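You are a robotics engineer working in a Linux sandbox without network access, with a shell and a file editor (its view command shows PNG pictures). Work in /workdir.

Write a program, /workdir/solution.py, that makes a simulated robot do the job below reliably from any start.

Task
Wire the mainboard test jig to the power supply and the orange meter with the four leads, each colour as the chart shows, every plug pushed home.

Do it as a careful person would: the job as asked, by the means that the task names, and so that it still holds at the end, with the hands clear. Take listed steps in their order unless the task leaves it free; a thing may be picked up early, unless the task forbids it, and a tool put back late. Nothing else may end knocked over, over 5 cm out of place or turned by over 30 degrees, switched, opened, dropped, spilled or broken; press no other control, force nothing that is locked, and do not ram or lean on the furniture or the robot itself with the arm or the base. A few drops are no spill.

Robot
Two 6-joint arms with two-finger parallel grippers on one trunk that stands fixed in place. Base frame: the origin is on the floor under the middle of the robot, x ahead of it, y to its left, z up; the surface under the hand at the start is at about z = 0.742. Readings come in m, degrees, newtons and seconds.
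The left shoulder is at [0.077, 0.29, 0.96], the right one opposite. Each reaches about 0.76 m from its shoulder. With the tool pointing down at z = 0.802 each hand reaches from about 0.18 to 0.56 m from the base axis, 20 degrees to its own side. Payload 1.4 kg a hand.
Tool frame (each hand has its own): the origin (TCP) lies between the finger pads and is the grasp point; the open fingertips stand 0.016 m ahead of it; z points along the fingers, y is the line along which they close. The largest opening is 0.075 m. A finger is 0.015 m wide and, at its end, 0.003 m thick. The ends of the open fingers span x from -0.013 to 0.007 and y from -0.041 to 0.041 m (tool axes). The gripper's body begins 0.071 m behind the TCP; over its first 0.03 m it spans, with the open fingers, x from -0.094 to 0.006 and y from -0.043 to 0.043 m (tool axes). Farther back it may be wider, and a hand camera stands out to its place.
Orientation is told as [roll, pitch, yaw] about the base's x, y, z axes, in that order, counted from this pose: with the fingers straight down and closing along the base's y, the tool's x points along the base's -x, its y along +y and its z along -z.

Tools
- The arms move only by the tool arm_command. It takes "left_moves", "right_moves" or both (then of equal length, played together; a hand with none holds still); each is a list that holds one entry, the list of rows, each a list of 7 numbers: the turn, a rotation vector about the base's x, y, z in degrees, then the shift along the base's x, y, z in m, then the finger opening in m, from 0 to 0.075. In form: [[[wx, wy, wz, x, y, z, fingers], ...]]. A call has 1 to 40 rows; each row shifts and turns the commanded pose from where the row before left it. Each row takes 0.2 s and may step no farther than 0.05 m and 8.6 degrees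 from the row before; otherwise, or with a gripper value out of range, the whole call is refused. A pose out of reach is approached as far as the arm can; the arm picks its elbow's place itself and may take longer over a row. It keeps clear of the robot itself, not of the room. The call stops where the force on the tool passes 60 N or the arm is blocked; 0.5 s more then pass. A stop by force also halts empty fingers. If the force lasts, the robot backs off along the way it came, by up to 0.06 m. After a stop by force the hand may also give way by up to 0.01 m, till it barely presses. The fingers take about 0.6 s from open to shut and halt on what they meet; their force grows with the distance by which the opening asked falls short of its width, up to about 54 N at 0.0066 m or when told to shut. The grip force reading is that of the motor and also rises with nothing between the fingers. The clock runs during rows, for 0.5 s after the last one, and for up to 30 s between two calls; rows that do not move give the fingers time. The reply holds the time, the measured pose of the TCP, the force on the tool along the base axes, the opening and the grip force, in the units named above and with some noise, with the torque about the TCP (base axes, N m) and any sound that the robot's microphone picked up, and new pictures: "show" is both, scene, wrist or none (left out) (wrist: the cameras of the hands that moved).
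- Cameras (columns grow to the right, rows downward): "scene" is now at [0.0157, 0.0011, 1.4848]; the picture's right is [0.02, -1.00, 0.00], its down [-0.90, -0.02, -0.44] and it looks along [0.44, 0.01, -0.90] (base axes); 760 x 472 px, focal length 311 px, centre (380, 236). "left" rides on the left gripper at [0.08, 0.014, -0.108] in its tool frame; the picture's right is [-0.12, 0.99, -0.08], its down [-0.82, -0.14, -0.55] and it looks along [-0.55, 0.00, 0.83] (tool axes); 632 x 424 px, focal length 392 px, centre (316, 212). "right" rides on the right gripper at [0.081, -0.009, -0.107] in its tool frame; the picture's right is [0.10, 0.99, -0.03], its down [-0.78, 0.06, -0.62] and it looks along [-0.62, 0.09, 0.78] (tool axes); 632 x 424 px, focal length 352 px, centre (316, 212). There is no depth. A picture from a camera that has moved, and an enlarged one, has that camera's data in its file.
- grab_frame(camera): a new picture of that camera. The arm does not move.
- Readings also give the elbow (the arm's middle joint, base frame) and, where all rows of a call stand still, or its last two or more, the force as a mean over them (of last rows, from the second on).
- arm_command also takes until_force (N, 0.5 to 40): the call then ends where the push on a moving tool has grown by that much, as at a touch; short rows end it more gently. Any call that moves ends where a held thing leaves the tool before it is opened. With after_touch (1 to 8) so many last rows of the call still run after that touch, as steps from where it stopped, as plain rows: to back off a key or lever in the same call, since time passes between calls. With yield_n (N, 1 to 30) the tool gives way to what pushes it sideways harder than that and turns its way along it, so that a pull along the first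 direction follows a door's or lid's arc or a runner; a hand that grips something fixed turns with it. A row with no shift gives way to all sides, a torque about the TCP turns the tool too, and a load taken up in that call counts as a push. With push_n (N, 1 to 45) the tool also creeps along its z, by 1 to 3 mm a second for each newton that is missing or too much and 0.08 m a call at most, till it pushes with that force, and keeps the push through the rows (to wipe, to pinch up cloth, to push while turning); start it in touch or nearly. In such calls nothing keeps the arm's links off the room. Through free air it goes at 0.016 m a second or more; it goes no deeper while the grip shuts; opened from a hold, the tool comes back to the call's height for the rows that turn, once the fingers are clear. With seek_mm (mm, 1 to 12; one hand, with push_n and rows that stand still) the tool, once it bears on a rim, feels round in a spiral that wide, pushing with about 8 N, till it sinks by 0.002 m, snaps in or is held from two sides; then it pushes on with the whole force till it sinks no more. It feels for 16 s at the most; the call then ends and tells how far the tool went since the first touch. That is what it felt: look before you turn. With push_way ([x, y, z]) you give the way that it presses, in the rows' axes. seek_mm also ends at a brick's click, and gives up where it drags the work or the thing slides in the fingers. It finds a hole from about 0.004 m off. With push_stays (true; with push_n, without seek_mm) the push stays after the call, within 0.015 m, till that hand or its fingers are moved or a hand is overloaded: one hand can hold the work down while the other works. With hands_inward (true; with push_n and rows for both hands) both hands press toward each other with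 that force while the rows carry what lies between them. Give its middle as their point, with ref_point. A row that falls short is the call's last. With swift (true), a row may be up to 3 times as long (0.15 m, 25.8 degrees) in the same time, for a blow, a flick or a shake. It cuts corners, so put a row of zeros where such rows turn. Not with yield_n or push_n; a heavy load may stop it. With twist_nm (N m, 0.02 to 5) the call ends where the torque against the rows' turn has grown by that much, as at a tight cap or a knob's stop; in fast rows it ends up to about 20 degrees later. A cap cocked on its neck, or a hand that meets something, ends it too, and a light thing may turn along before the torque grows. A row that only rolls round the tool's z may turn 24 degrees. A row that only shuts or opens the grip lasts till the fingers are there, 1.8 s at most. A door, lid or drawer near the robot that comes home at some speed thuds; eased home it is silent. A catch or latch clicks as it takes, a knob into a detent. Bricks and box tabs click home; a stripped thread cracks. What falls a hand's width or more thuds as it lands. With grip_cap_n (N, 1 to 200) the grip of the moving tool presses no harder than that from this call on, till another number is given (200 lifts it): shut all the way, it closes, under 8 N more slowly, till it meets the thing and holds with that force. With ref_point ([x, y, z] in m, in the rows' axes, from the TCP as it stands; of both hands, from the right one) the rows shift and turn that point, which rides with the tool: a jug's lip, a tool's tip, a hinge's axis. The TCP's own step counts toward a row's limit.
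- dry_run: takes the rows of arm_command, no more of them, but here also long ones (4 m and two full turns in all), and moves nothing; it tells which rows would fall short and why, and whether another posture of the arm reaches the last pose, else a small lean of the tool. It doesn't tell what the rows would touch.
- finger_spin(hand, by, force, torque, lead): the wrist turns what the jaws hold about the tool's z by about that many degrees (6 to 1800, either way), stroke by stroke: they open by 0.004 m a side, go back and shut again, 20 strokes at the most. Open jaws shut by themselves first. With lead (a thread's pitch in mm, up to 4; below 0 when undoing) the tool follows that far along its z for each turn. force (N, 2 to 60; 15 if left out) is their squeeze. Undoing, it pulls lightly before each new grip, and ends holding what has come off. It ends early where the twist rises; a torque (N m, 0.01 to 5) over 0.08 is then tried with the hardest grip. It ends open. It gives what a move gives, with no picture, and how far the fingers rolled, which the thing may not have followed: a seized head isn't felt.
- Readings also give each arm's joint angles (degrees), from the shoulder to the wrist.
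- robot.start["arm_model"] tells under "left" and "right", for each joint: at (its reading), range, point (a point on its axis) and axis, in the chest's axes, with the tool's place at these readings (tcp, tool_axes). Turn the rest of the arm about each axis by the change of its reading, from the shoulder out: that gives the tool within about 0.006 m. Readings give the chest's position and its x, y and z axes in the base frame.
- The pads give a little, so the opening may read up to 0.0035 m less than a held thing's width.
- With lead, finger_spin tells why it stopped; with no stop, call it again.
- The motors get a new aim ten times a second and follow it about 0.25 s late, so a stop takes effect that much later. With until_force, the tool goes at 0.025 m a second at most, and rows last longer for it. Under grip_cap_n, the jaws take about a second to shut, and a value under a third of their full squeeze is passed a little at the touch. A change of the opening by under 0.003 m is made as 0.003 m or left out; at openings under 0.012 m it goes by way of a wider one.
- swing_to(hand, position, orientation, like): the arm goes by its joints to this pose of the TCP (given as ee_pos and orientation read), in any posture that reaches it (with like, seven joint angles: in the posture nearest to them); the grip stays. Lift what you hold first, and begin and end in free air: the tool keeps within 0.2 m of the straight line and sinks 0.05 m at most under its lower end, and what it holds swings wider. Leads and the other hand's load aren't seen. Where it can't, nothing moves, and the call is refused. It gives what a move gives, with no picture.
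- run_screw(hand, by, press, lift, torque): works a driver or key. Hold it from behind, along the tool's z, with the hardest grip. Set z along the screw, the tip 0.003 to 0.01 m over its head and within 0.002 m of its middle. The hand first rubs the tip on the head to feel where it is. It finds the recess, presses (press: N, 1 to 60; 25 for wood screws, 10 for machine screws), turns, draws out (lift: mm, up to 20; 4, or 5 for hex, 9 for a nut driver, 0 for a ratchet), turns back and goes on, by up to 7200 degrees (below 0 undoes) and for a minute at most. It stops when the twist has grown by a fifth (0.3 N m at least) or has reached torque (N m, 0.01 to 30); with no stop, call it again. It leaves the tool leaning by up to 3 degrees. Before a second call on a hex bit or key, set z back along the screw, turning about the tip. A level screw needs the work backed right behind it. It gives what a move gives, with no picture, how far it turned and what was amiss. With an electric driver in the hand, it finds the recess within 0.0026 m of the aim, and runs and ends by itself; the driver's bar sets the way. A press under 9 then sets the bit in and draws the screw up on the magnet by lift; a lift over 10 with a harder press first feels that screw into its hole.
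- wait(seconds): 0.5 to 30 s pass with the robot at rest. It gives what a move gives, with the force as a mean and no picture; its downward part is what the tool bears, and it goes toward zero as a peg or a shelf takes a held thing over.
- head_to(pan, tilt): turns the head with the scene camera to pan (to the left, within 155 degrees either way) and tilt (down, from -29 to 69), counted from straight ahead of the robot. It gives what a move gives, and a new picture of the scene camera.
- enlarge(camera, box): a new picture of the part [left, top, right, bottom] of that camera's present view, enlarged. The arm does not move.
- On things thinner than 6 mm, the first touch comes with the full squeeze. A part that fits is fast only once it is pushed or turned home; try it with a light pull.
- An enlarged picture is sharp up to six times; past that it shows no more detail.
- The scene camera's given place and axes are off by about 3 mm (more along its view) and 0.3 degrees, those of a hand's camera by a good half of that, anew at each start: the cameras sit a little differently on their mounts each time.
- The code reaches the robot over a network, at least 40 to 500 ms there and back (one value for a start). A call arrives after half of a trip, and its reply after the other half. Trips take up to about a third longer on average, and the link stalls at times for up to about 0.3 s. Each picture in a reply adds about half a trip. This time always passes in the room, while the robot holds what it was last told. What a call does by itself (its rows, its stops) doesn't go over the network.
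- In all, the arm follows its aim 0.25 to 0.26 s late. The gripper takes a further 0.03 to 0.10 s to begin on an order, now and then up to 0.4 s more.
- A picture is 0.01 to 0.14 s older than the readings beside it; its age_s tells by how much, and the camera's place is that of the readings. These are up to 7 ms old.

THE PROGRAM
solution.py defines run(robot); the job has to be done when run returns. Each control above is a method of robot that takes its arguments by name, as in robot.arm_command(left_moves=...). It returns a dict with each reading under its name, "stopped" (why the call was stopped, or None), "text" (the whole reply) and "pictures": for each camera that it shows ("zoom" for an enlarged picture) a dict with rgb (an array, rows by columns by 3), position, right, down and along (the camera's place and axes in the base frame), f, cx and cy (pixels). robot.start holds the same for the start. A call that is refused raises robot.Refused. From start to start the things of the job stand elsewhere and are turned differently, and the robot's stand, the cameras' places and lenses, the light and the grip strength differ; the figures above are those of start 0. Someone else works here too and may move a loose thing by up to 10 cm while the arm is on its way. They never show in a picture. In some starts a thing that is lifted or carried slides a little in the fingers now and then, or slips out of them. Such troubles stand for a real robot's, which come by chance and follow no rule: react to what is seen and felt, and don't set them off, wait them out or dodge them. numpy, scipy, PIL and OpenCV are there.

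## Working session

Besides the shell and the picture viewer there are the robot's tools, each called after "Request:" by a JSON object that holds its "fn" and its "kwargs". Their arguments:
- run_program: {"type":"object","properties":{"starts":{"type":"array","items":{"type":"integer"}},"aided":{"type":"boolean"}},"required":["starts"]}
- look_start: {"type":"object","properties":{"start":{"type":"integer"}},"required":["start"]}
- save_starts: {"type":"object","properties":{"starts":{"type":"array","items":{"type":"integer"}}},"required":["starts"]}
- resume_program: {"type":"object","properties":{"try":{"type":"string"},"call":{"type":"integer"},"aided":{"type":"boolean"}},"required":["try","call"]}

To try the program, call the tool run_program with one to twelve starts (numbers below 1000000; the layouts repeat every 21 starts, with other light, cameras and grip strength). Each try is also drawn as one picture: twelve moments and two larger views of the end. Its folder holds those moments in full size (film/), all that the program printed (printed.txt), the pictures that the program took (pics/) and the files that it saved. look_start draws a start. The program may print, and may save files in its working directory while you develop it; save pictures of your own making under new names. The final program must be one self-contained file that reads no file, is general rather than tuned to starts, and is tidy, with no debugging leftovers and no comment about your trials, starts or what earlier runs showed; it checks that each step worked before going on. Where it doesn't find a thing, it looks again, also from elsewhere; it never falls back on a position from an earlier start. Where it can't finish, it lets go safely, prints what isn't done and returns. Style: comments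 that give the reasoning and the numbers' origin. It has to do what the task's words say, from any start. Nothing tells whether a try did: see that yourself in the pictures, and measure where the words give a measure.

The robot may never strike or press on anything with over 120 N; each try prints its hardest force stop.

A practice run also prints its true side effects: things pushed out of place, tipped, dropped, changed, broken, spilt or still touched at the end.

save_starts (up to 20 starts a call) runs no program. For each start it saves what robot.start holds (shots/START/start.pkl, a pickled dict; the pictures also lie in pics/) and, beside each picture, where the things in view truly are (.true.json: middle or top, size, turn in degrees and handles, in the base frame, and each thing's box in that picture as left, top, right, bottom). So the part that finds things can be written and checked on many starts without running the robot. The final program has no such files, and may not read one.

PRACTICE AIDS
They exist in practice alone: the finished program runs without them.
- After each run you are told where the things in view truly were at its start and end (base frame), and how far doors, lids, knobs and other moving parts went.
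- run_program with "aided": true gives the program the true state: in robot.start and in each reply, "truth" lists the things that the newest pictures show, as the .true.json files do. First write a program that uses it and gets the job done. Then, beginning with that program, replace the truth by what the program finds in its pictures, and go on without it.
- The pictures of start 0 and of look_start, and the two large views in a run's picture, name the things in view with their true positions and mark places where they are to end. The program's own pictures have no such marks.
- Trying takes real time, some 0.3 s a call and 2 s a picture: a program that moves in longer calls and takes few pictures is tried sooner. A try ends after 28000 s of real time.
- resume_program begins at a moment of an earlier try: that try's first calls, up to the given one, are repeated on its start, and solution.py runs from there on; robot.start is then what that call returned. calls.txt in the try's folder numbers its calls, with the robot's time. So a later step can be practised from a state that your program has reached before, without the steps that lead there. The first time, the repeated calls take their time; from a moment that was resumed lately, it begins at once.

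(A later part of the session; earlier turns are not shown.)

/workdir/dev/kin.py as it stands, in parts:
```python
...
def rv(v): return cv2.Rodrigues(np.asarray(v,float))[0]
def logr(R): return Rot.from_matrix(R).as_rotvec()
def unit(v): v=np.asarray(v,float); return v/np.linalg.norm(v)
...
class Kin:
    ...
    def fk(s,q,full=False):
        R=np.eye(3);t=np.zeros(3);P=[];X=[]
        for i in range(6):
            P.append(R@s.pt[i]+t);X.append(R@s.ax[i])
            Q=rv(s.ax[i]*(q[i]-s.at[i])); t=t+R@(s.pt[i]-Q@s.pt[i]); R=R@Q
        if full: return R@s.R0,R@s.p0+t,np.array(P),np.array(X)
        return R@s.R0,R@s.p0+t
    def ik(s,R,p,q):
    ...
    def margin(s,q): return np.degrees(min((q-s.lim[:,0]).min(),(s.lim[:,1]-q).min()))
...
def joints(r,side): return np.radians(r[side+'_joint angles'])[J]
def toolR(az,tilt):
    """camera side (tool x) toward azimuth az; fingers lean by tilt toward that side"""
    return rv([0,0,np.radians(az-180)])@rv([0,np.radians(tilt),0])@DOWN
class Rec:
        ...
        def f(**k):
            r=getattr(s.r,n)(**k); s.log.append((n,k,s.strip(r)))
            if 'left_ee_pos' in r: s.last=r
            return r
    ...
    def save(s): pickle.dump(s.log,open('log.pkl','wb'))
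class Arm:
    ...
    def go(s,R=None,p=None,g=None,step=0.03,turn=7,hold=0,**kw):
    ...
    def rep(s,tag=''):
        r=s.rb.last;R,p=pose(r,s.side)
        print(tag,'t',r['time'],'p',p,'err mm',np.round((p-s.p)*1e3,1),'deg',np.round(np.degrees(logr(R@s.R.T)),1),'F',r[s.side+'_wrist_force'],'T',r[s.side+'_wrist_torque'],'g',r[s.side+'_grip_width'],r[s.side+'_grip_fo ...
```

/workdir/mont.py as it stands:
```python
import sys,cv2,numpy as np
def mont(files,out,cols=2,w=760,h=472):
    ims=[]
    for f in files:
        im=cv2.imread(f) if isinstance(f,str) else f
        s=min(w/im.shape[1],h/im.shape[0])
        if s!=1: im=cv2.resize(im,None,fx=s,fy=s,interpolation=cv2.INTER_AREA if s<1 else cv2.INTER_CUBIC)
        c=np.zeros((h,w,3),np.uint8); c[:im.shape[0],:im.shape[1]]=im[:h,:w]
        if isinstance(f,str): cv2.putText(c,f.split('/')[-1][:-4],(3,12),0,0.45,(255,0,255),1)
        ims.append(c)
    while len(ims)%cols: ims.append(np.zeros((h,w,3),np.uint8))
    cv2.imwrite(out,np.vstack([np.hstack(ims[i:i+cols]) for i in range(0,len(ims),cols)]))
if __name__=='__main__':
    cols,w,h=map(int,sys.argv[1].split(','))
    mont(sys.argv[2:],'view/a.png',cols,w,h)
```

View /workdir/view/a.png

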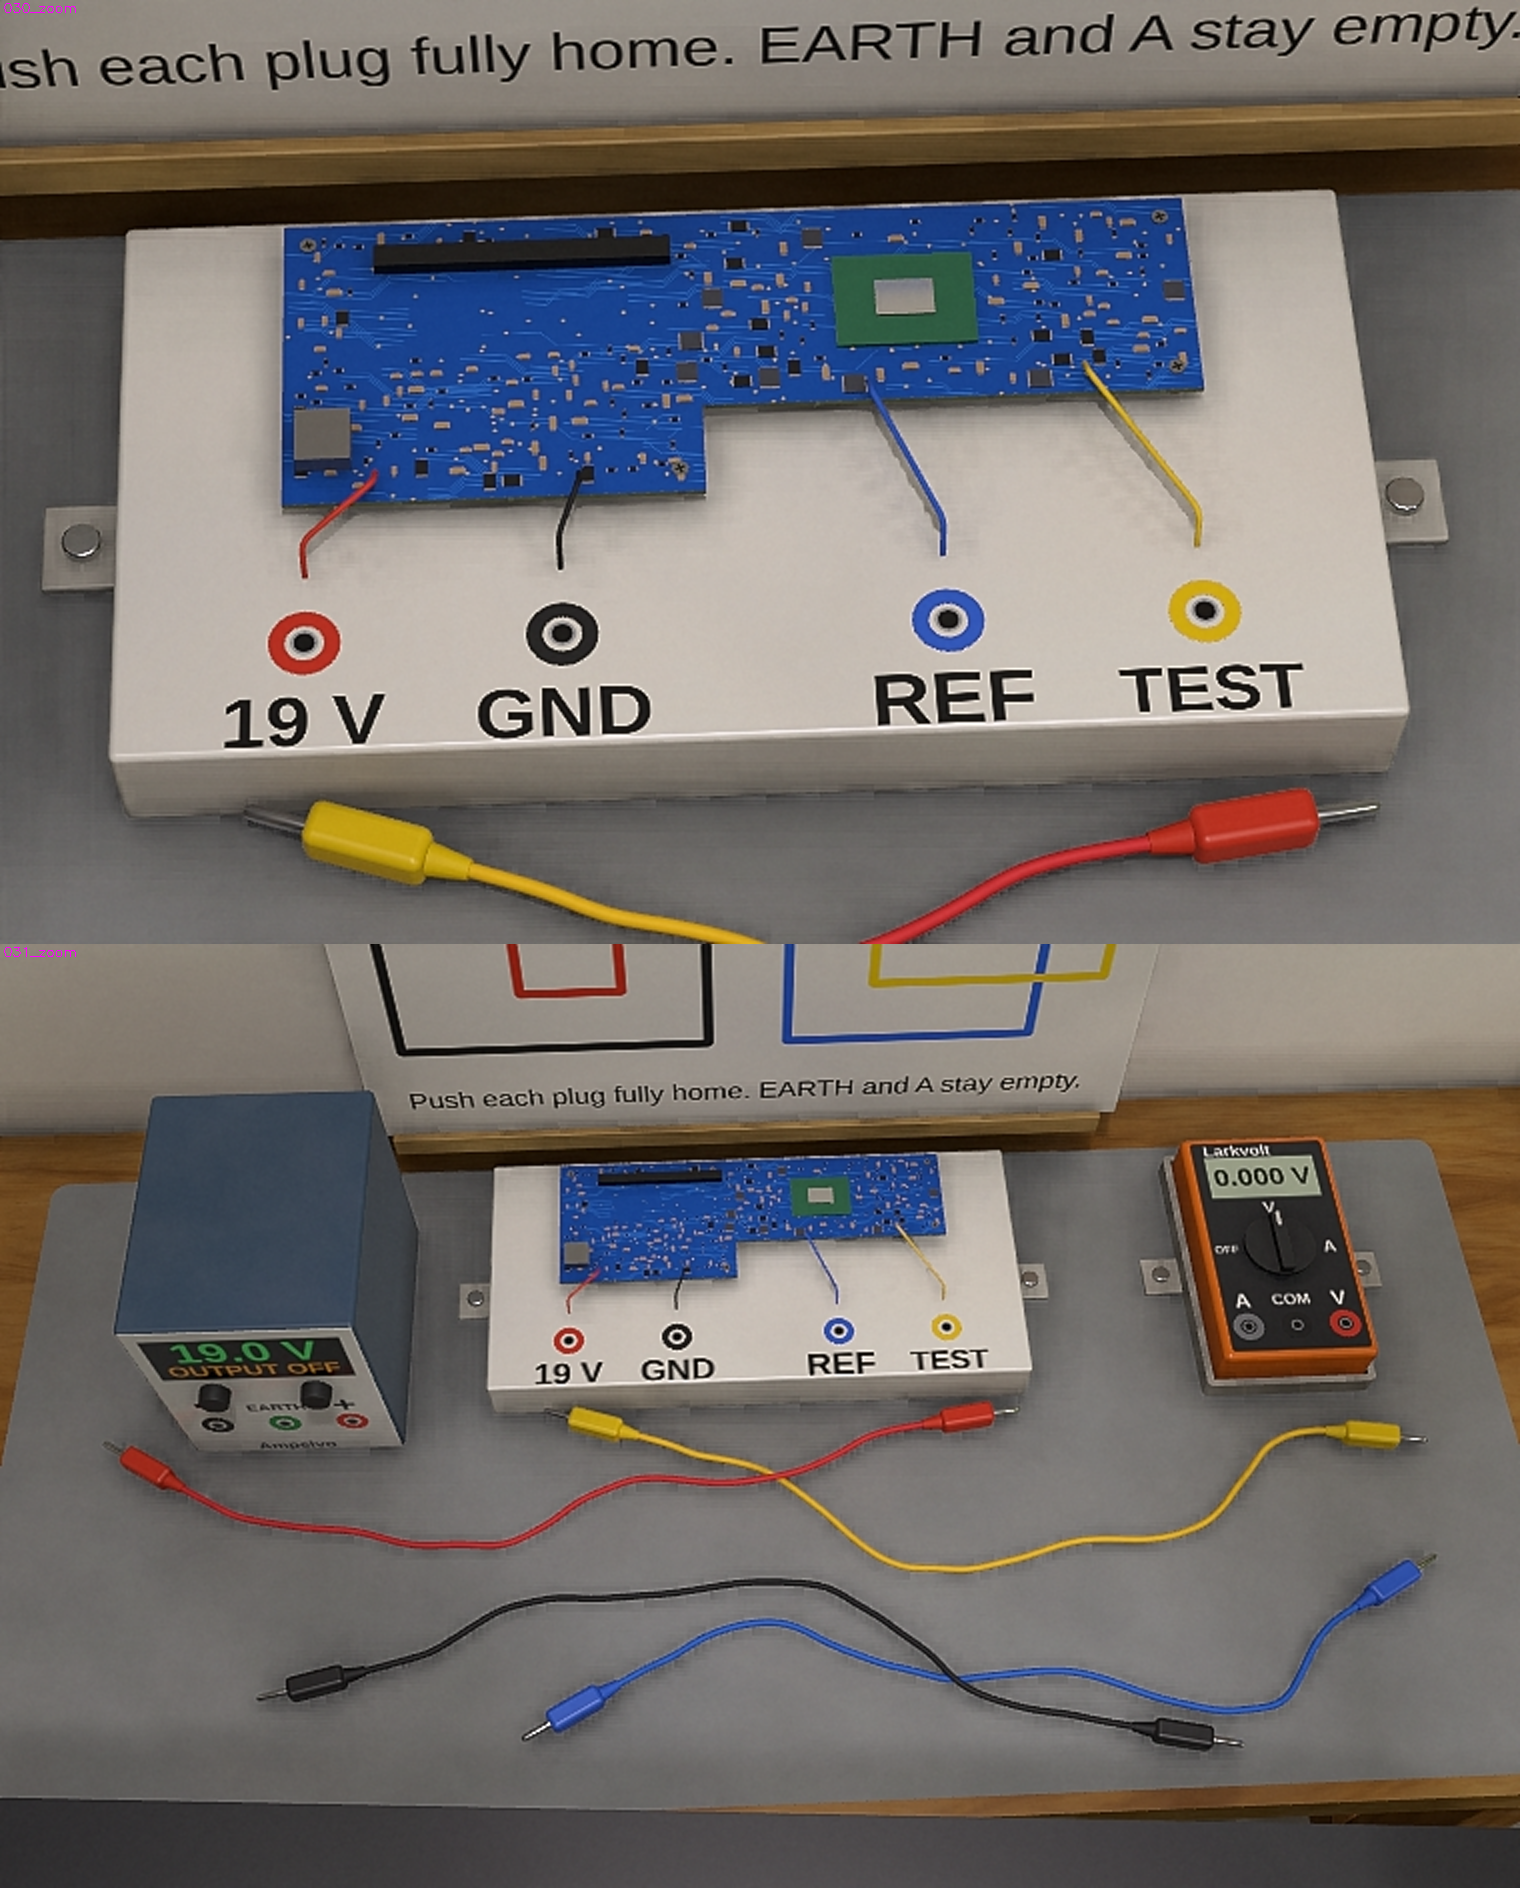

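```bash
cd /workdir && cat > dev/e2.py <<'EOF'
HULL=np.array([[0,.04,.016],[0,-.04,.016],[-.094,.045,-.07],[-.094,-.045,-.07],[.11,0,-.1],[.11,0,-.14],[-.12,0,-.17]])
def proj(p,X):
    d=np.asarray(X)-p['position']; z=d@p['along']
    return np.stack([p['cx']+p['f']*(d@p['right'])/z,p['cy']+p['f']*(d@p['down'])/z],-1)
def ray(p,uv):
    uv=np.asarray(uv,float)
    return p['along']+((uv[...,0:1]-p['cx'])*p['right']+(uv[...,1:2]-p['cy'])*p['down'])/p['f']
def onz(p,uv,z):
    d=ray(p,uv); return p['position']+d*((z-p['position'][2])/d[...,2:3])
def run(robot):
    np.set_printoptions(precision=4,suppress=True,linewidth=250)
    rb=Rec(robot); L=Arm(rb,'left'); Rr=Arm(rb,'right')
    def park(a):
        sg=1 if a.side=='left' else -1
        a.go(toolR(180+sg*40,-15),[0.29,sg*0.49,1.0],0.075)
        a.go(toolR(180+sg*85,-15),[0.09,sg*0.61,1.0],0.075)
    def unpark(a):
        sg=1 if a.side=='left' else -1
        a.go(toolR(180+sg*40,-15),[0.29,sg*0.49,1.0],0.075)
        a.go(toolR(180,0),[0.33,sg*0.2,0.98])
    park(L);park(Rr)
    sc=rb.head_to(pan=0,tilt=60)['pictures']['scene']
    pic=rb.enlarge(camera='scene',box=[150,100,610,386])['pictures']['zoom']
    hsv=cv2.cvtColor(pic['rgb'],cv2.COLOR_RGB2HSV)
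    m=((abs(hsv[...,0].astype(int)-110)<12)&(hsv[...,1]>150)).astype(np.uint8)
    m=cv2.morphologyEx(cv2.morphologyEx(m,cv2.MORPH_CLOSE,np.ones((5,5))),cv2.MORPH_OPEN,np.ones((15,15)))
    n,lab,st,ce=cv2.connectedComponentsWithStats(m); c=onz(pic,ce[1+st[1:,4].argmax()],0.78); print('pcb',c)
    def zoom(X,k):
        u,v=proj(sc,X); w,h=380/k,236/k
        u=np.clip(u,w,760-w);v=np.clip(v,h,472-h)
        rb.enlarge(camera='scene',box=[int(u-w),int(v-h),int(u+w),int(v+h)])
    zoom(c+[-0.03,0,0],5*311/sc['f']); zoom(c+[0.1,0,0.13],3*311/sc['f'])
    for t in robot.start['truth']:
        if 'supply' in t['name'] or 'meter' in t['name']: zoom(t['centre'],5*311/sc['f'])
    tgt=c+[-0.04,0,0]
    rng=np.random.default_rng(1)
    for a in (L,Rr):
        sg=1 if a.side=='left' else -1
        unpark(a); S=[]
        for it in range(4000):
            az=rng.uniform(-130,100);t=rng.uniform(-55,38);d=rng.uniform(0.06,0.22)
            R=toolR(180+sg*az,t)@rv([rng.uniform(-.3,.3),0,0]); p=tgt-R@unit([rng.uniform(-.5,0.1),rng.uniform(-.4,.4),0.83])*(d+0.13)-R@[0.08,0,-0.108]
            H=HULL@R.T+p
            if H[:,2].min()<0.90 or H[:,0].max()>c[0]+0.03: continue
            q,e=a.k.ik(R,p,np.radians([30,30,90,40,90,0]))
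            if e>1e-3 or a.k.margin(q)<8 or q[2]<0.6: continue
            if any(np.abs(q-s[0]).max()<0.5 for s in S): continue
            S.append((q,R,p))
            if len(S)>=14: break
        S.sort(key=lambda s:s[0][5])
        for q,R,p in S:
            q0,_=a.k.ik(a.R,a.p,joints(rb.last,a.side)); n=int(np.abs(q-q0).max()/0.06)+2; rows=[]
            for i in range(1,n+1):
                R1,p1=a.k.fk(q0+(q-q0)*i/n); rows.append([*np.degrees(logr(R1@a.R.T)),*(p1-a.p),0.075]); a.R,a.p=R1,p1
            rows+=[[0]*6+[0.075]]*2
            while rows:
                r=rb.arm_command(**{a.side+'_moves':[rows[:40]]},show='wrist' if len(rows)<=40 else 'none'); rows=rows[40:]
            a.rep(r['stopped'])
        a.go(toolR(180,0),[0.33,sg*0.2,0.98]);park(a)
    rb.save()
    print(' '*3000)
EOF
cat dev/kin.py dev/e2.py > solution.py
```

```text
(no output)
```

Request:
{"fn": "run_program", "kwargs": {"starts": [0,3,8], "aided": true}}

```text
start 0: the program ran to its end; ended at 129 s after 48 calls; force stops 0; side effects: none; picture: runs/004_start0/film.png
truly, at the start (base frame, m): red patch lead middle [0.354, 0.104, 0.746]; red banana plug middle [0.37, 0.329, 0.748], turned -29.0 degrees; red banana plug middle [0.407, -0.123, 0.748], turned 12.0 degrees; yellow patch lead middle [0.354, -0.127, 0.746]; yellow banana plug middle [0.399, 0.093, 0.748], turned -15.0 degrees; yellow banana plug middle [0.399, -0.341, 0.748], turned -5.0 degrees; black patch lead middle [0.28, 0.0, 0.746]; black banana plug middle [0.246, 0.223, 0.748], turned 17.0 degrees; black banana plug middle [0.23, -0.222, 0.748], turned -9.0 degrees; blue patch lead middle [0.266, -0.128, 0.745]; blue banana plug middle [0.234, 0.092, 0.748], turned 33.0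 degrees; blue banana plug middle [0.318, -0.337, 0.748], turned 33.0 degrees; small power supply middle [0.447, 0.247, 0.806], turned -87.0 degrees; orange meter middle [0.504, -0.289, 0.76], turned -86.0 degrees
truly, at the end (base frame, m): red patch lead middle [0.354, 0.104, 0.746]; red banana plug middle [0.37, 0.329, 0.748], turned -29.0 degrees; red banana plug middle [0.407, -0.123, 0.748], turned 12.0 degrees; yellow patch lead middle [0.354, -0.127, 0.746]; yellow banana plug middle [0.399, 0.093, 0.748], turned -15.0 degrees; yellow banana plug middle [0.399, -0.341, 0.748], turned -5.0 degrees; black patch lead middle [0.28, 0.0, 0.746]; black banana plug middle [0.246, 0.223, 0.748], turned 17.0 degrees; black banana plug middle [0.23, -0.222, 0.748], turned -9.0 degrees; blue patch lead middle [0.266, -0.128, 0.745]; blue banana plug middle [0.234, 0.092, 0.748], turned 33.0 degrees; blue banana plug middle [0.318, -0.337, 0.748], turned 33.0 degrees; small power supply middle [0.447, 0.247, 0.806], turned -87.0 degrees
truly, parts that move: door lever turns from 0 (shut) to 40 (open) degrees: -0 at the start, -0 to -0 on the way, -0 at the end

start 3: the program ran to its end; ended at 142 s after 48 calls; force stops 0; side effects: none; picture: runs/004_start3/film.png
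truly, at the start (base frame, m): red patch lead middle [0.358, -0.001, 0.744]; red banana plug middle [0.31, 0.224, 0.745], turned -7.0 degrees; red banana plug middle [0.417, -0.227, 0.745], turned 9.0 degrees; yellow patch lead middle [0.37, -0.036, 0.744]; yellow banana plug middle [0.421, 0.184, 0.745], turned -37.0 degrees; yellow banana plug middle [0.335, -0.264, 0.745], turned -14.0 degrees; black patch lead middle [0.364, 0.175, 0.742]; black banana plug middle [0.392, 0.41, 0.745], turned -7.0 degrees; black banana plug middle [0.336, -0.059, 0.745], turned -7.0 degrees; blue patch lead middle [0.368, -0.174, 0.744]; blue banana plug middle [0.35, 0.06, 0.749], turned 12.0 degrees; blue banana plug middle [0.366, -0.41, 0.745], turned 0.0 degrees; orange meter middle [0.532, -0.305, 0.757], turned -92.0 degrees; small power supply middle [0.543, 0.281, 0.8], turned -132.0 degrees
truly, at the end (base frame, m): red patch lead middle [0.358, -0.001, 0.744]; red banana plug middle [0.31, 0.224, 0.745], turned -7.0 degrees; red banana plug middle [0.417, -0.227, 0.745], turned 9.0 degrees; yellow patch lead middle [0.37, -0.036, 0.744]; yellow banana plug middle [0.421, 0.184, 0.745], turned -37.0 degrees; yellow banana plug middle [0.335, -0.264, 0.745], turned -14.0 degrees; black patch lead middle [0.364, 0.175, 0.742]; black banana plug middle [0.392, 0.41, 0.745], turned -7.0 degrees; black banana plug middle [0.336, -0.059, 0.745], turned -7.0 degrees; blue patch lead middle [0.368, -0.174, 0.744]; blue banana plug middle [0.35, 0.06, 0.749], turned 12.0 degrees; blue banana plug middle [0.366, -0.41, 0.745], turned 0.0 degrees; small power supply middle [0.543, 0.281, 0.8], turned -132.0 degrees; door lever middle [0.132, 0.645, 1.02], turned to -0.0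 degrees (shut 0.0, open 40.0)
truly, parts that move: door turns from 0 (shut) to 100 (open) degrees: 0 at the start, 0 to 0 on the way, 0 at the end; door lever turns from 0 (shut) to 40 (open) degrees: -0 at the start, -0 to -0 on the way, -0 at the end

start 8: the program ran to its end; ended at 138 s after 43 calls; force stops 0; side effects: none; picture: runs/004_start8/film.png
truly, at the start (base frame, m): red patch lead middle [0.308, 0.119, 0.753]; red banana plug middle [0.265, 0.306, 0.755], turned -46.0 degrees; red banana plug middle [0.402, -0.08, 0.755], turned 49.0 degrees; yellow patch lead middle [0.401, 0.033, 0.753]; yellow banana plug middle [0.266, 0.217, 0.755], turned 22.0 degrees; yellow banana plug middle [0.486, -0.171, 0.755], turned 7.0 degrees; black patch lead middle [0.318, 0.127, 0.753]; black banana plug middle [0.198, 0.296, 0.755], turned -6.0 degrees; black banana plug middle [0.517, 0.025, 0.755], turned 83.0 degrees; blue patch lead middle [0.355, -0.119, 0.751]; blue banana plug middle [0.237, 0.08, 0.755], turned 36.0 degrees; blue banana plug middle [0.515, -0.247, 0.755], turned 91.0 degrees; small power supply middle [0.314, 0.451, 0.812], turned -43.0 degrees
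truly, at the end (base frame, m): red patch lead middle [0.308, 0.119, 0.753]; red banana plug middle [0.265, 0.306, 0.755], turned -46.0 degrees; red banana plug middle [0.402, -0.08, 0.755], turned 49.0 degrees; yellow patch lead middle [0.401, 0.033, 0.753]; yellow banana plug middle [0.266, 0.217, 0.755], turned 22.0 degrees; yellow banana plug middle [0.486, -0.171, 0.755], turned 7.0 degrees; black patch lead middle [0.318, 0.127, 0.753]; black banana plug middle [0.198, 0.296, 0.755], turned -6.0 degrees; black banana plug middle [0.517, 0.025, 0.755], turned 83.0 degrees; blue patch lead middle [0.355, -0.119, 0.751]; blue banana plug middle [0.237, 0.08, 0.755], turned 36.0 degrees; blue banana plug middle [0.515, -0.247, 0.755], turned 91.0 degrees; small power supply middle [0.314, 0.451, 0.812], turned -43.0 degrees
```

```bash
cd /workdir; ls runs; cut -c1-200 runs/*4_start0/printed.txt | head -16; cut -c1-200 runs/*_start3/printed.txt | head -8;  cut -c1-200 runs/*_start8/printed.txt | head -8
```

```text
002_start0
003_start0
004_start0
004_start3
004_start8
   !! ['the left forearm leant on something, up to 34 N', 'hardest press of base, trunk or arm so far: 31 N', 'stops so far: 1', 'stopped in row 6 (left hand): the arm was blocked (forearm on somethin
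   !! ['the left forearm leant on something, up to 17 N', 'hardest press of base, trunk or arm so far: 31 N', 'stops so far: 1']
   !! ['the left forearm leant on something, up to 8 N', 'hardest press of base, trunk or arm so far: 31 N', 'stops so far: 1']
pcb [0.5143 0.0454 0.78  ]
   !! ['the left forearm leant on something, up to 5 N', 'hardest press of base, trunk or arm so far: 31 N', 'stops so far: 1']
   !! ['left hand out of reach, approached as far as the arm can: row 7 (row 7: joint 4 at its end (1 is at the shoulder); short by 0.01 m and 2.0 degrees)', 'hardest press of base, trunk or arm so fa
None t 18.1 p [0.4685 0.2025 0.9985] err mm [ 19.9 136.   73.9] deg [-43.8  15.3 101.3] F [-6.7, 1.2, -2.7] T [0.03, -0.01, 0.04] g 0.075 0.1 q [6.4, 41.7, 0.0, 44.3, 88.0, 70.0, -7.4]
None t 19.2 p [0.4673 0.2069 0.9944] err mm [ 25.3 119.2  35.2] deg [ 8.9 37.7 76.4] F [-4.1, -1.0, -1.3] T [0.04, 0.0, 0.03] g 0.075 0.0 q [4.7, 41.8, 0.0, 45.9, 87.6, 67.2, -7.6]
None t 20.3 p [0.4711 0.2042 0.9932] err mm [  1.  146.8  46.6] deg [-7.  24.7 79.9] F [-5.8, 0.4, -2.9] T [-0.02, -0.02, -0.01] g 0.075 0.1 q [5.6, 43.0, 0.0, 43.6, 88.2, 68.6, -7.2]
None t 25.8 p [0.3581 0.2956 0.9824] err mm [ -0.2 147.8  46. ] deg [-23.8  34.5  73.8] F [2.7, 0.3, 0.7] T [0.05, 0.03, 0.04] g 0.075 0.1 q [-16.4, 4.9, 0.0, 103.8, 62.2, 57.7, -1.1]
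None t 29.9 p [0.3556 0.1828 0.9886] err mm [ -0.4 146.3  47. ] deg [-18.5  -4.3  81.9] F [-2.7, 0.7, -1.3] T [-0.03, -0.03, -0.06] g 0.075 0.0 q [18.4, 5.4, 0.0, 96.4, 64.8, 92.3, 34.1]
None t 34.6 p [0.3369 0.2274 1.015 ] err mm [ -0.4 147.7  45.4] deg [-51.   34.1  57.8] F [2.1, 0.2, -0.2] T [0.04, 0.05, 0.04] g 0.075 0.0 q [-8.7, -25.3, 0.0, 131.5, 32.9, 56.6, 37.5]
None t 37.9 p [0.4145 0.1739 1.0358] err mm [ -0.7 146.4  46.9] deg [-49.   25.8  63.3] F [-3.3, -0.3, -1.0] T [-0.03, -0.05, -0.03] g 0.075 0.1 q [7.2, -7.5, 0.0, 111.7, 33.3, 72.9, 49.7]
None t 41.2 p [0.4349 0.2908 0.9907] err mm [ -0.7 145.8  46.6] deg [-28.7 -19.2  76.6] F [-2.1, -0.7, -1.8] T [-0.03, 0.0, -0.04] g 0.075 0.0 q [-0.1, 1.1, 0.0, 104.3, 49.3, 101.3, 80.0]
None t 45.3 p [0.3661 0.1352 0.9754] err mm [ -0.5 149.3  44.9] deg [-56.1  18.5  59.4] F [1.7, -0.8, 1.0] T [0.03, 0.03, -0.03] g 0.075 0.1 q [22.4, -22.4, 0.0, 142.7, 10.4, 92.7, 91.5]
None t 49.4 p [0.3874 0.1109 0.9987] err mm [ -0.6 149.5  42.8] deg [-43.5 -10.2  67.2] F [-1.8, 1.5, -1.7] T [0.1, 0.02, -0.13] g 0.075 0.0 q [34.6, -6.4, 0.0, 115.1, 42.0, 113.6, 115.4]
   !! ['the left forearm leant on something, up to 23 N', 'stops so far: 1', 'stopped in row 4 (left hand): the arm was blocked; the commanded pose is now the measured one']
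   !! ['the left forearm leant on something, up to 9 N', 'stops so far: 1']
   !! ['the left forearm leant on something, up to 9 N', 'stops so far: 1']
pcb [0.5724 0.0246 0.78  ]
   !! ['the left forearm leant on something, up to 7 N', 'stops so far: 1']
   !! ['left hand out of reach, approached as far as the arm can: row 7 (row 7: joint 4 at its end (1 is at the shoulder); short by 0.016 m and 2.0 degrees)', 'stops so far: 1']
None t 19.3 p [0.4734 0.1971 0.9806] err mm [ 47.6 176.5  29.3] deg [-26.5  12.3  92.8] F [-6.4, 3.1, -2.7] T [-0.05, -0.07, -0.02] g 0.075 0.1 q [14.1, 43.4, 0.0, 43.6, 87.2, 85.2, -19.7]
None t 20.4 p [0.4719 0.1997 0.9773] err mm [ 37.8 173.4  12.5] deg [ 6.8 25.6 79.1] F [-5.0, 0.9, -3.0] T [-0.03, -0.05, 0.06] g 0.075 0.2 q [12.8, 43.5, 0.0, 44.3, 87.2, 82.6, -19.8]
pcb [0.4824 0.2606 0.78  ]
stopped in row 37 (left hand): the arm was blocked (forearm on something outside); the commanded pose is now the measured one t 22.6 p [0.4106 0.305  0.9299] err mm [-17.1 -24.9  13.9] deg [-0.2  3.7 
None t 26.2 p [0.4583 0.1109 0.9327] err mm [-12.  -20.4   9.8] deg [1.2 2.8 0.1] F [-3.6, 2.7, -1.7] T [-0.06, 0.0, -0.03] g 0.0749 0.2 q [31.5, 37.7, 0.0, 65.2, 74.7, 91.0, -83.1]
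None t 31.2 p [0.2923 0.2758 0.9794] err mm [-13.1 -19.1   9.8] deg [-0.9  2.3 -2.2] F [1.0, 0.2, 1.0] T [0.03, 0.06, -0.02] g 0.0749 0.2 q [-10.2, -31.7, 0.0, 133.5, 48.8, 55.4, -53.9]
None t 35.6 p [0.4092 0.2422 0.9485] err mm [-11.4 -19.2   9.7] deg [-1.5  2.7 -0.2] F [-3.9, 1.8, -1.2] T [-0.02, -0.03, -0.01] g 0.0749 0.1 q [12.7, 24.1, 0.0, 81.9, 74.1, 84.8, -53.7]
None t 38.6 p [0.3119 0.2316 0.9512] err mm [-12.2 -20.1   9.6] deg [-1.   3.5 -0.2] F [2.5, -1.6, 0.1] T [-0.03, 0.06, -0.04] g 0.0749 0.0 q [23.5, 0.8, 0.0, 110.3, 65.1, 92.5, -44.2]
None t 42.2 p [0.3694 0.1865 0.987 ] err mm [-12.3 -20.7   9.9] deg [-2.9  1.6 -0.2] F [-4.5, 1.8, -1.6] T [-0.03, -0.01, -0.02] g 0.0749 0.1 q [22.7, 22.9, 0.0, 75.5, 81.8, 93.6, -5.7]
None t 47.4 p [0.3224 0.1815 0.9394] err mm [-12.2 -19.7   8.9] deg [-1.8  1.  -2.2] F [2.1, -0.7, 1.0] T [0.02, 0.02, 0.0] g 0.0749 0.1 q [19.5, -25.8, 0.0, 142.8, 18.5, 83.2, 5.8]
```

View /workdir/runs/004_start8/film.png

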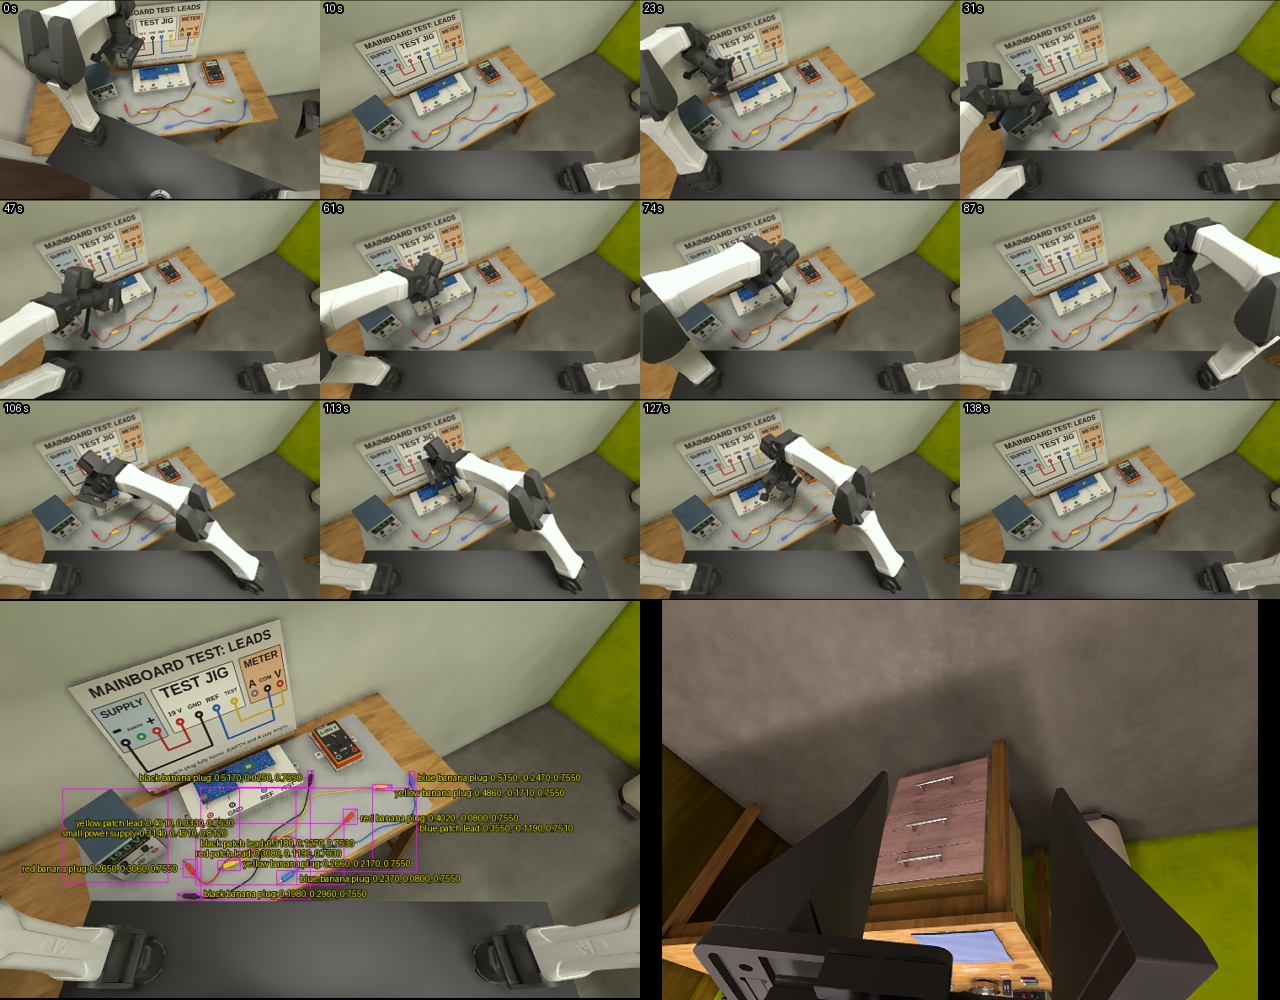

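```bash
cd /workdir && grep -h blocked runs/004_start8/printed.txt; python3 mont.py 3,633,393 runs/004_start*/pics/00[5-6]_scene.png shots/{1,2,4,5,6,7,9,10}/pics/000_scene.png runs/004_start0/film/01*
```

```text
stopped in row 37 (left hand): the arm was blocked (forearm on something outside); the commanded pose is now the measured one t 22.6 p [0.4106 0.305  0.9299] err mm [-17.1 -24.9  13.9] deg [-0.2  3.7 -2.3] F [-1.5, -6.3, 2.5] T [0.03, 0.12, -0.03] g 0.0749 0.1 q [-9.0, 23.7, 0.0, 88.1, 76.5, 58.4, -97.6]
```

View /workdir/view/a.png

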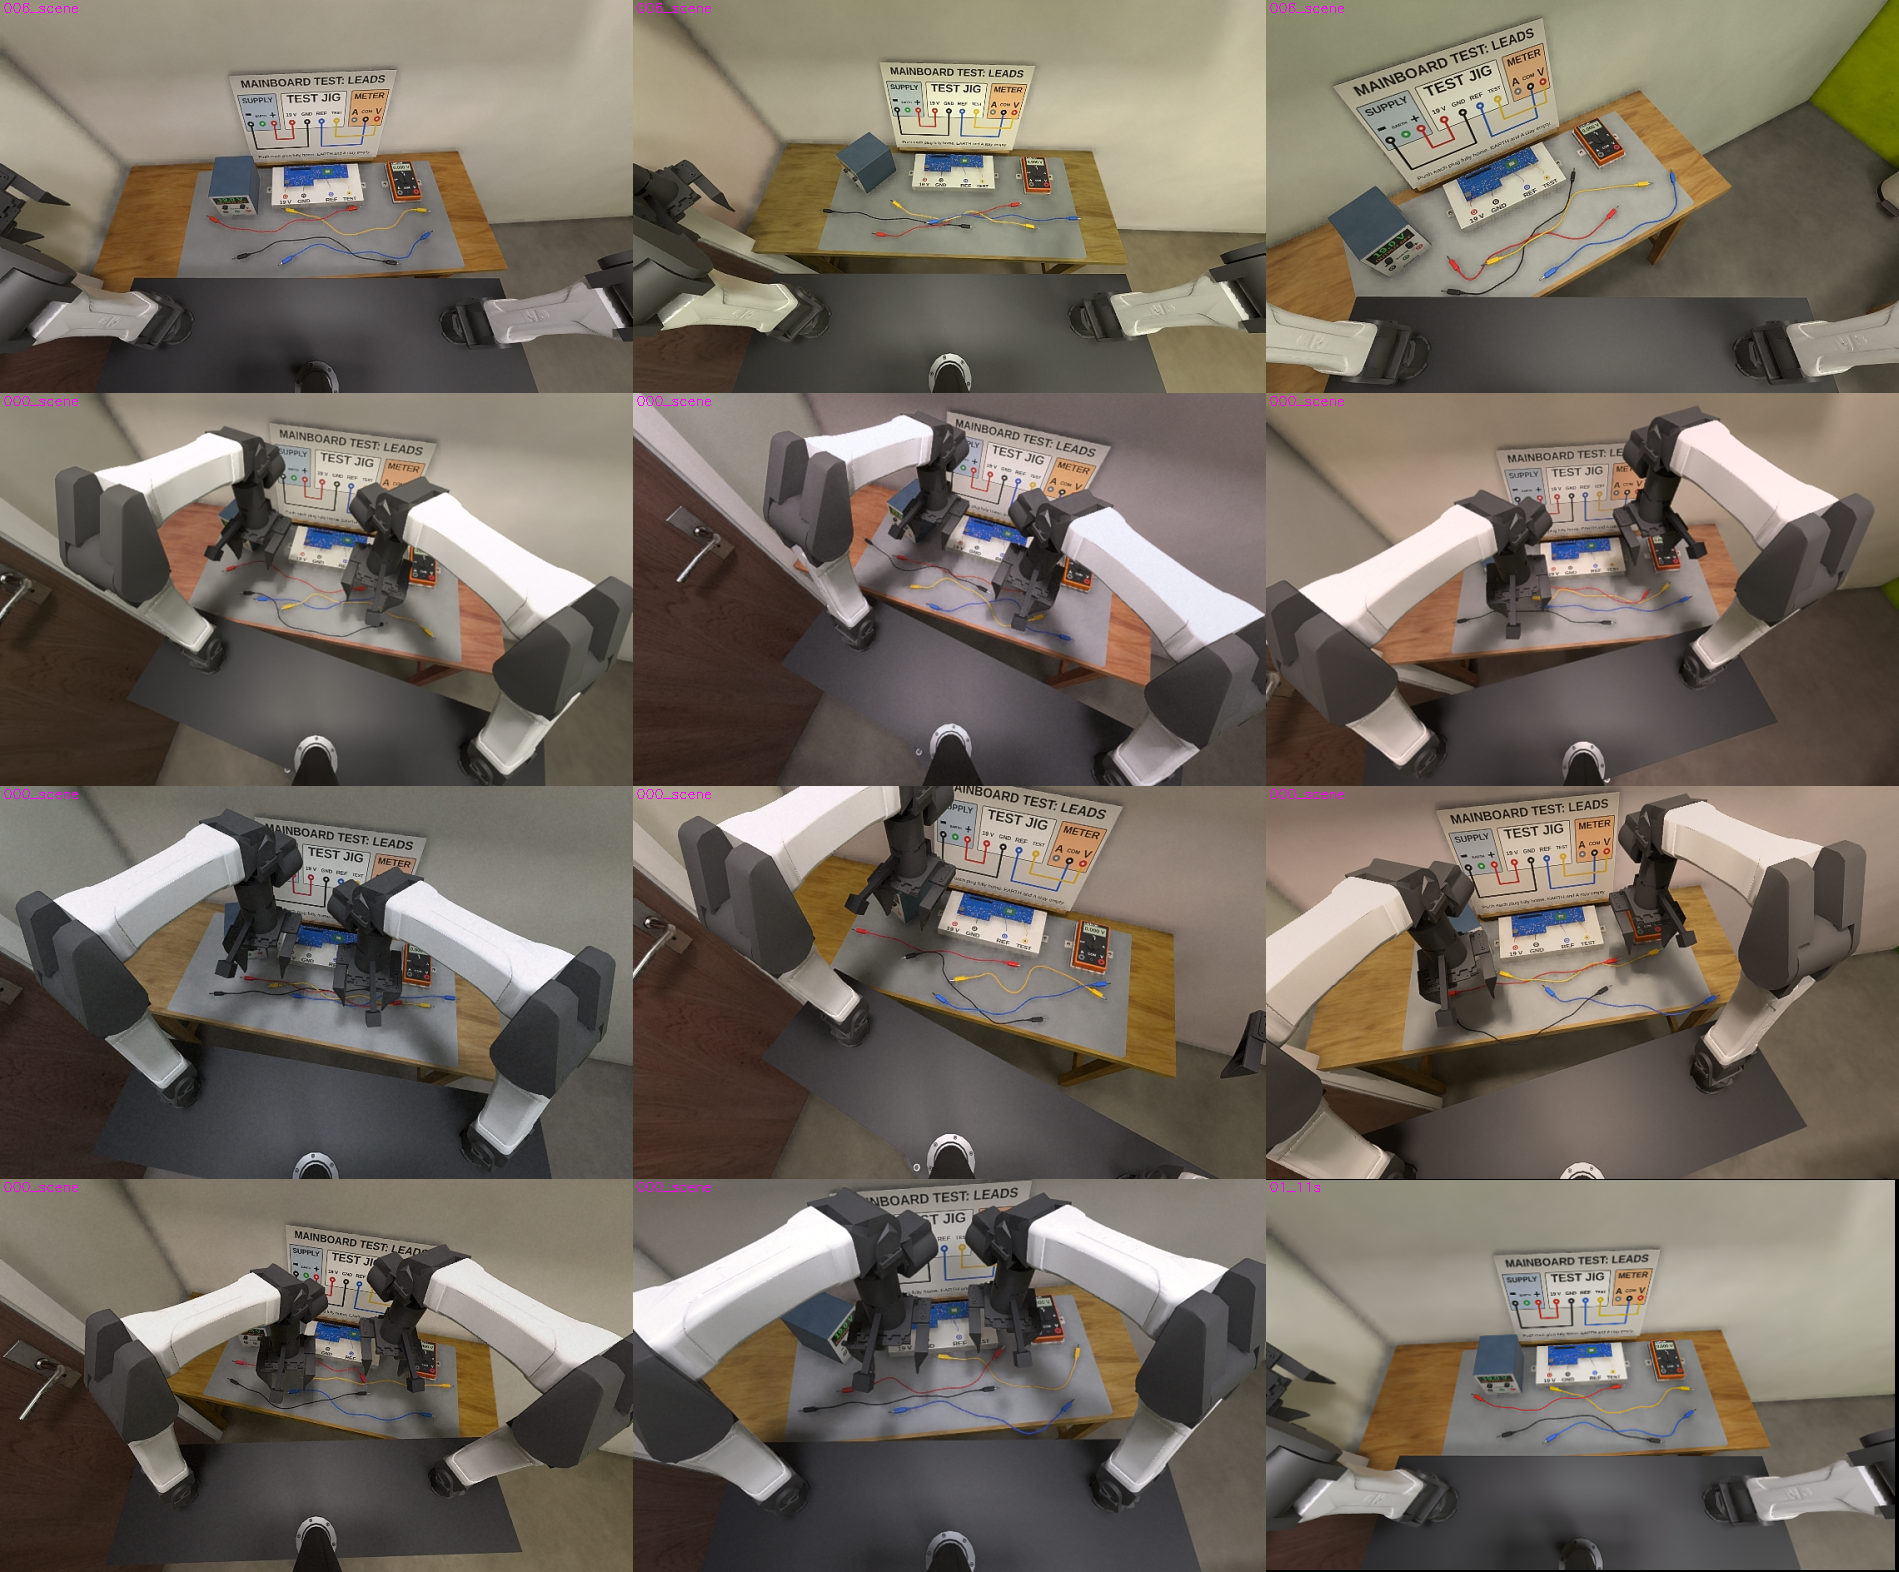

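```bash
cd /workdir && cat > dev/util.py <<'EOF'
import sys,json,glob,os,pickle,cv2,numpy as np
np.set_printoptions(precision=4,suppress=True,linewidth=220)
def load(f):
    p=json.load(open(f[:-4]+'.json'))
    for k in ('position','right','down','along'): p[k]=np.array(p[k])
    p['rgb']=cv2.imread(f)[...,::-1].copy(); p['file']=f
    return p
def proj(p,X):
    d=np.asarray(X)-p['position']; z=d@p['along']
    return np.stack([p['cx']+p['f']*(d@p['right'])/z,p['cy']+p['f']*(d@p['down'])/z],-1)
def ray(p,uv):
    uv=np.asarray(uv,float)
    return p['along']+((uv[...,0:1]-p['cx'])*p['right']+(uv[...,1:2]-p['cy'])*p['down'])/p['f']
def onz(p,uv,z):
    d=ray(p,uv); return p['position']+d*((z-p['position'][2])/d[...,2:3])
def ortho(p,o,ex,ey,w,h,res):
    g=np.stack(np.meshgrid(np.arange(w)-w/2,np.arange(h)-h/2),-1)*res
    X=o+g[...,:1]*ex+g[...,1:]*ey
    uv=proj(p,X).astype(np.float32); uv[((X-p['position'])@p['along'])<0.01]=-1
    return cv2.remap(p['rgb'],uv,None,cv2.INTER_CUBIC)
def show(ims,cols=2,out='view/a.png'):
    ims=[i if i.ndim==3 else np.dstack([i]*3) for i in ims]
    h=max(i.shape[0] for i in ims);w=max(i.shape[1] for i in ims)
    ims=[np.pad(i,((0,h-i.shape[0]),(0,w-i.shape[1]),(0,0))) for i in ims]
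    while len(ims)%cols: ims.append(ims[0]*0)
    cv2.imwrite(out,np.vstack([np.hstack(ims[i:i+cols]) for i in range(0,len(ims),cols)])[...,::-1].astype(np.uint8))
EOF
cat > dev/t2.py <<'EOF'
import sys; sys.path.insert(0,'dev')
from util import *
from kin import *
from scipy.optimize import least_squares
run='runs/004_start0'
Z=[load(f) for f in sorted(glob.glob(run+'/pics/*zoom.png'))]
show([z['rgb'] for z in Z]+[load(f)['rgb'] for f in sorted(glob.glob('runs/004_start8/pics/*zoom.png'))[1:]],3)
EOF
python3 dev/t2.py
```

```text
(no output)
```

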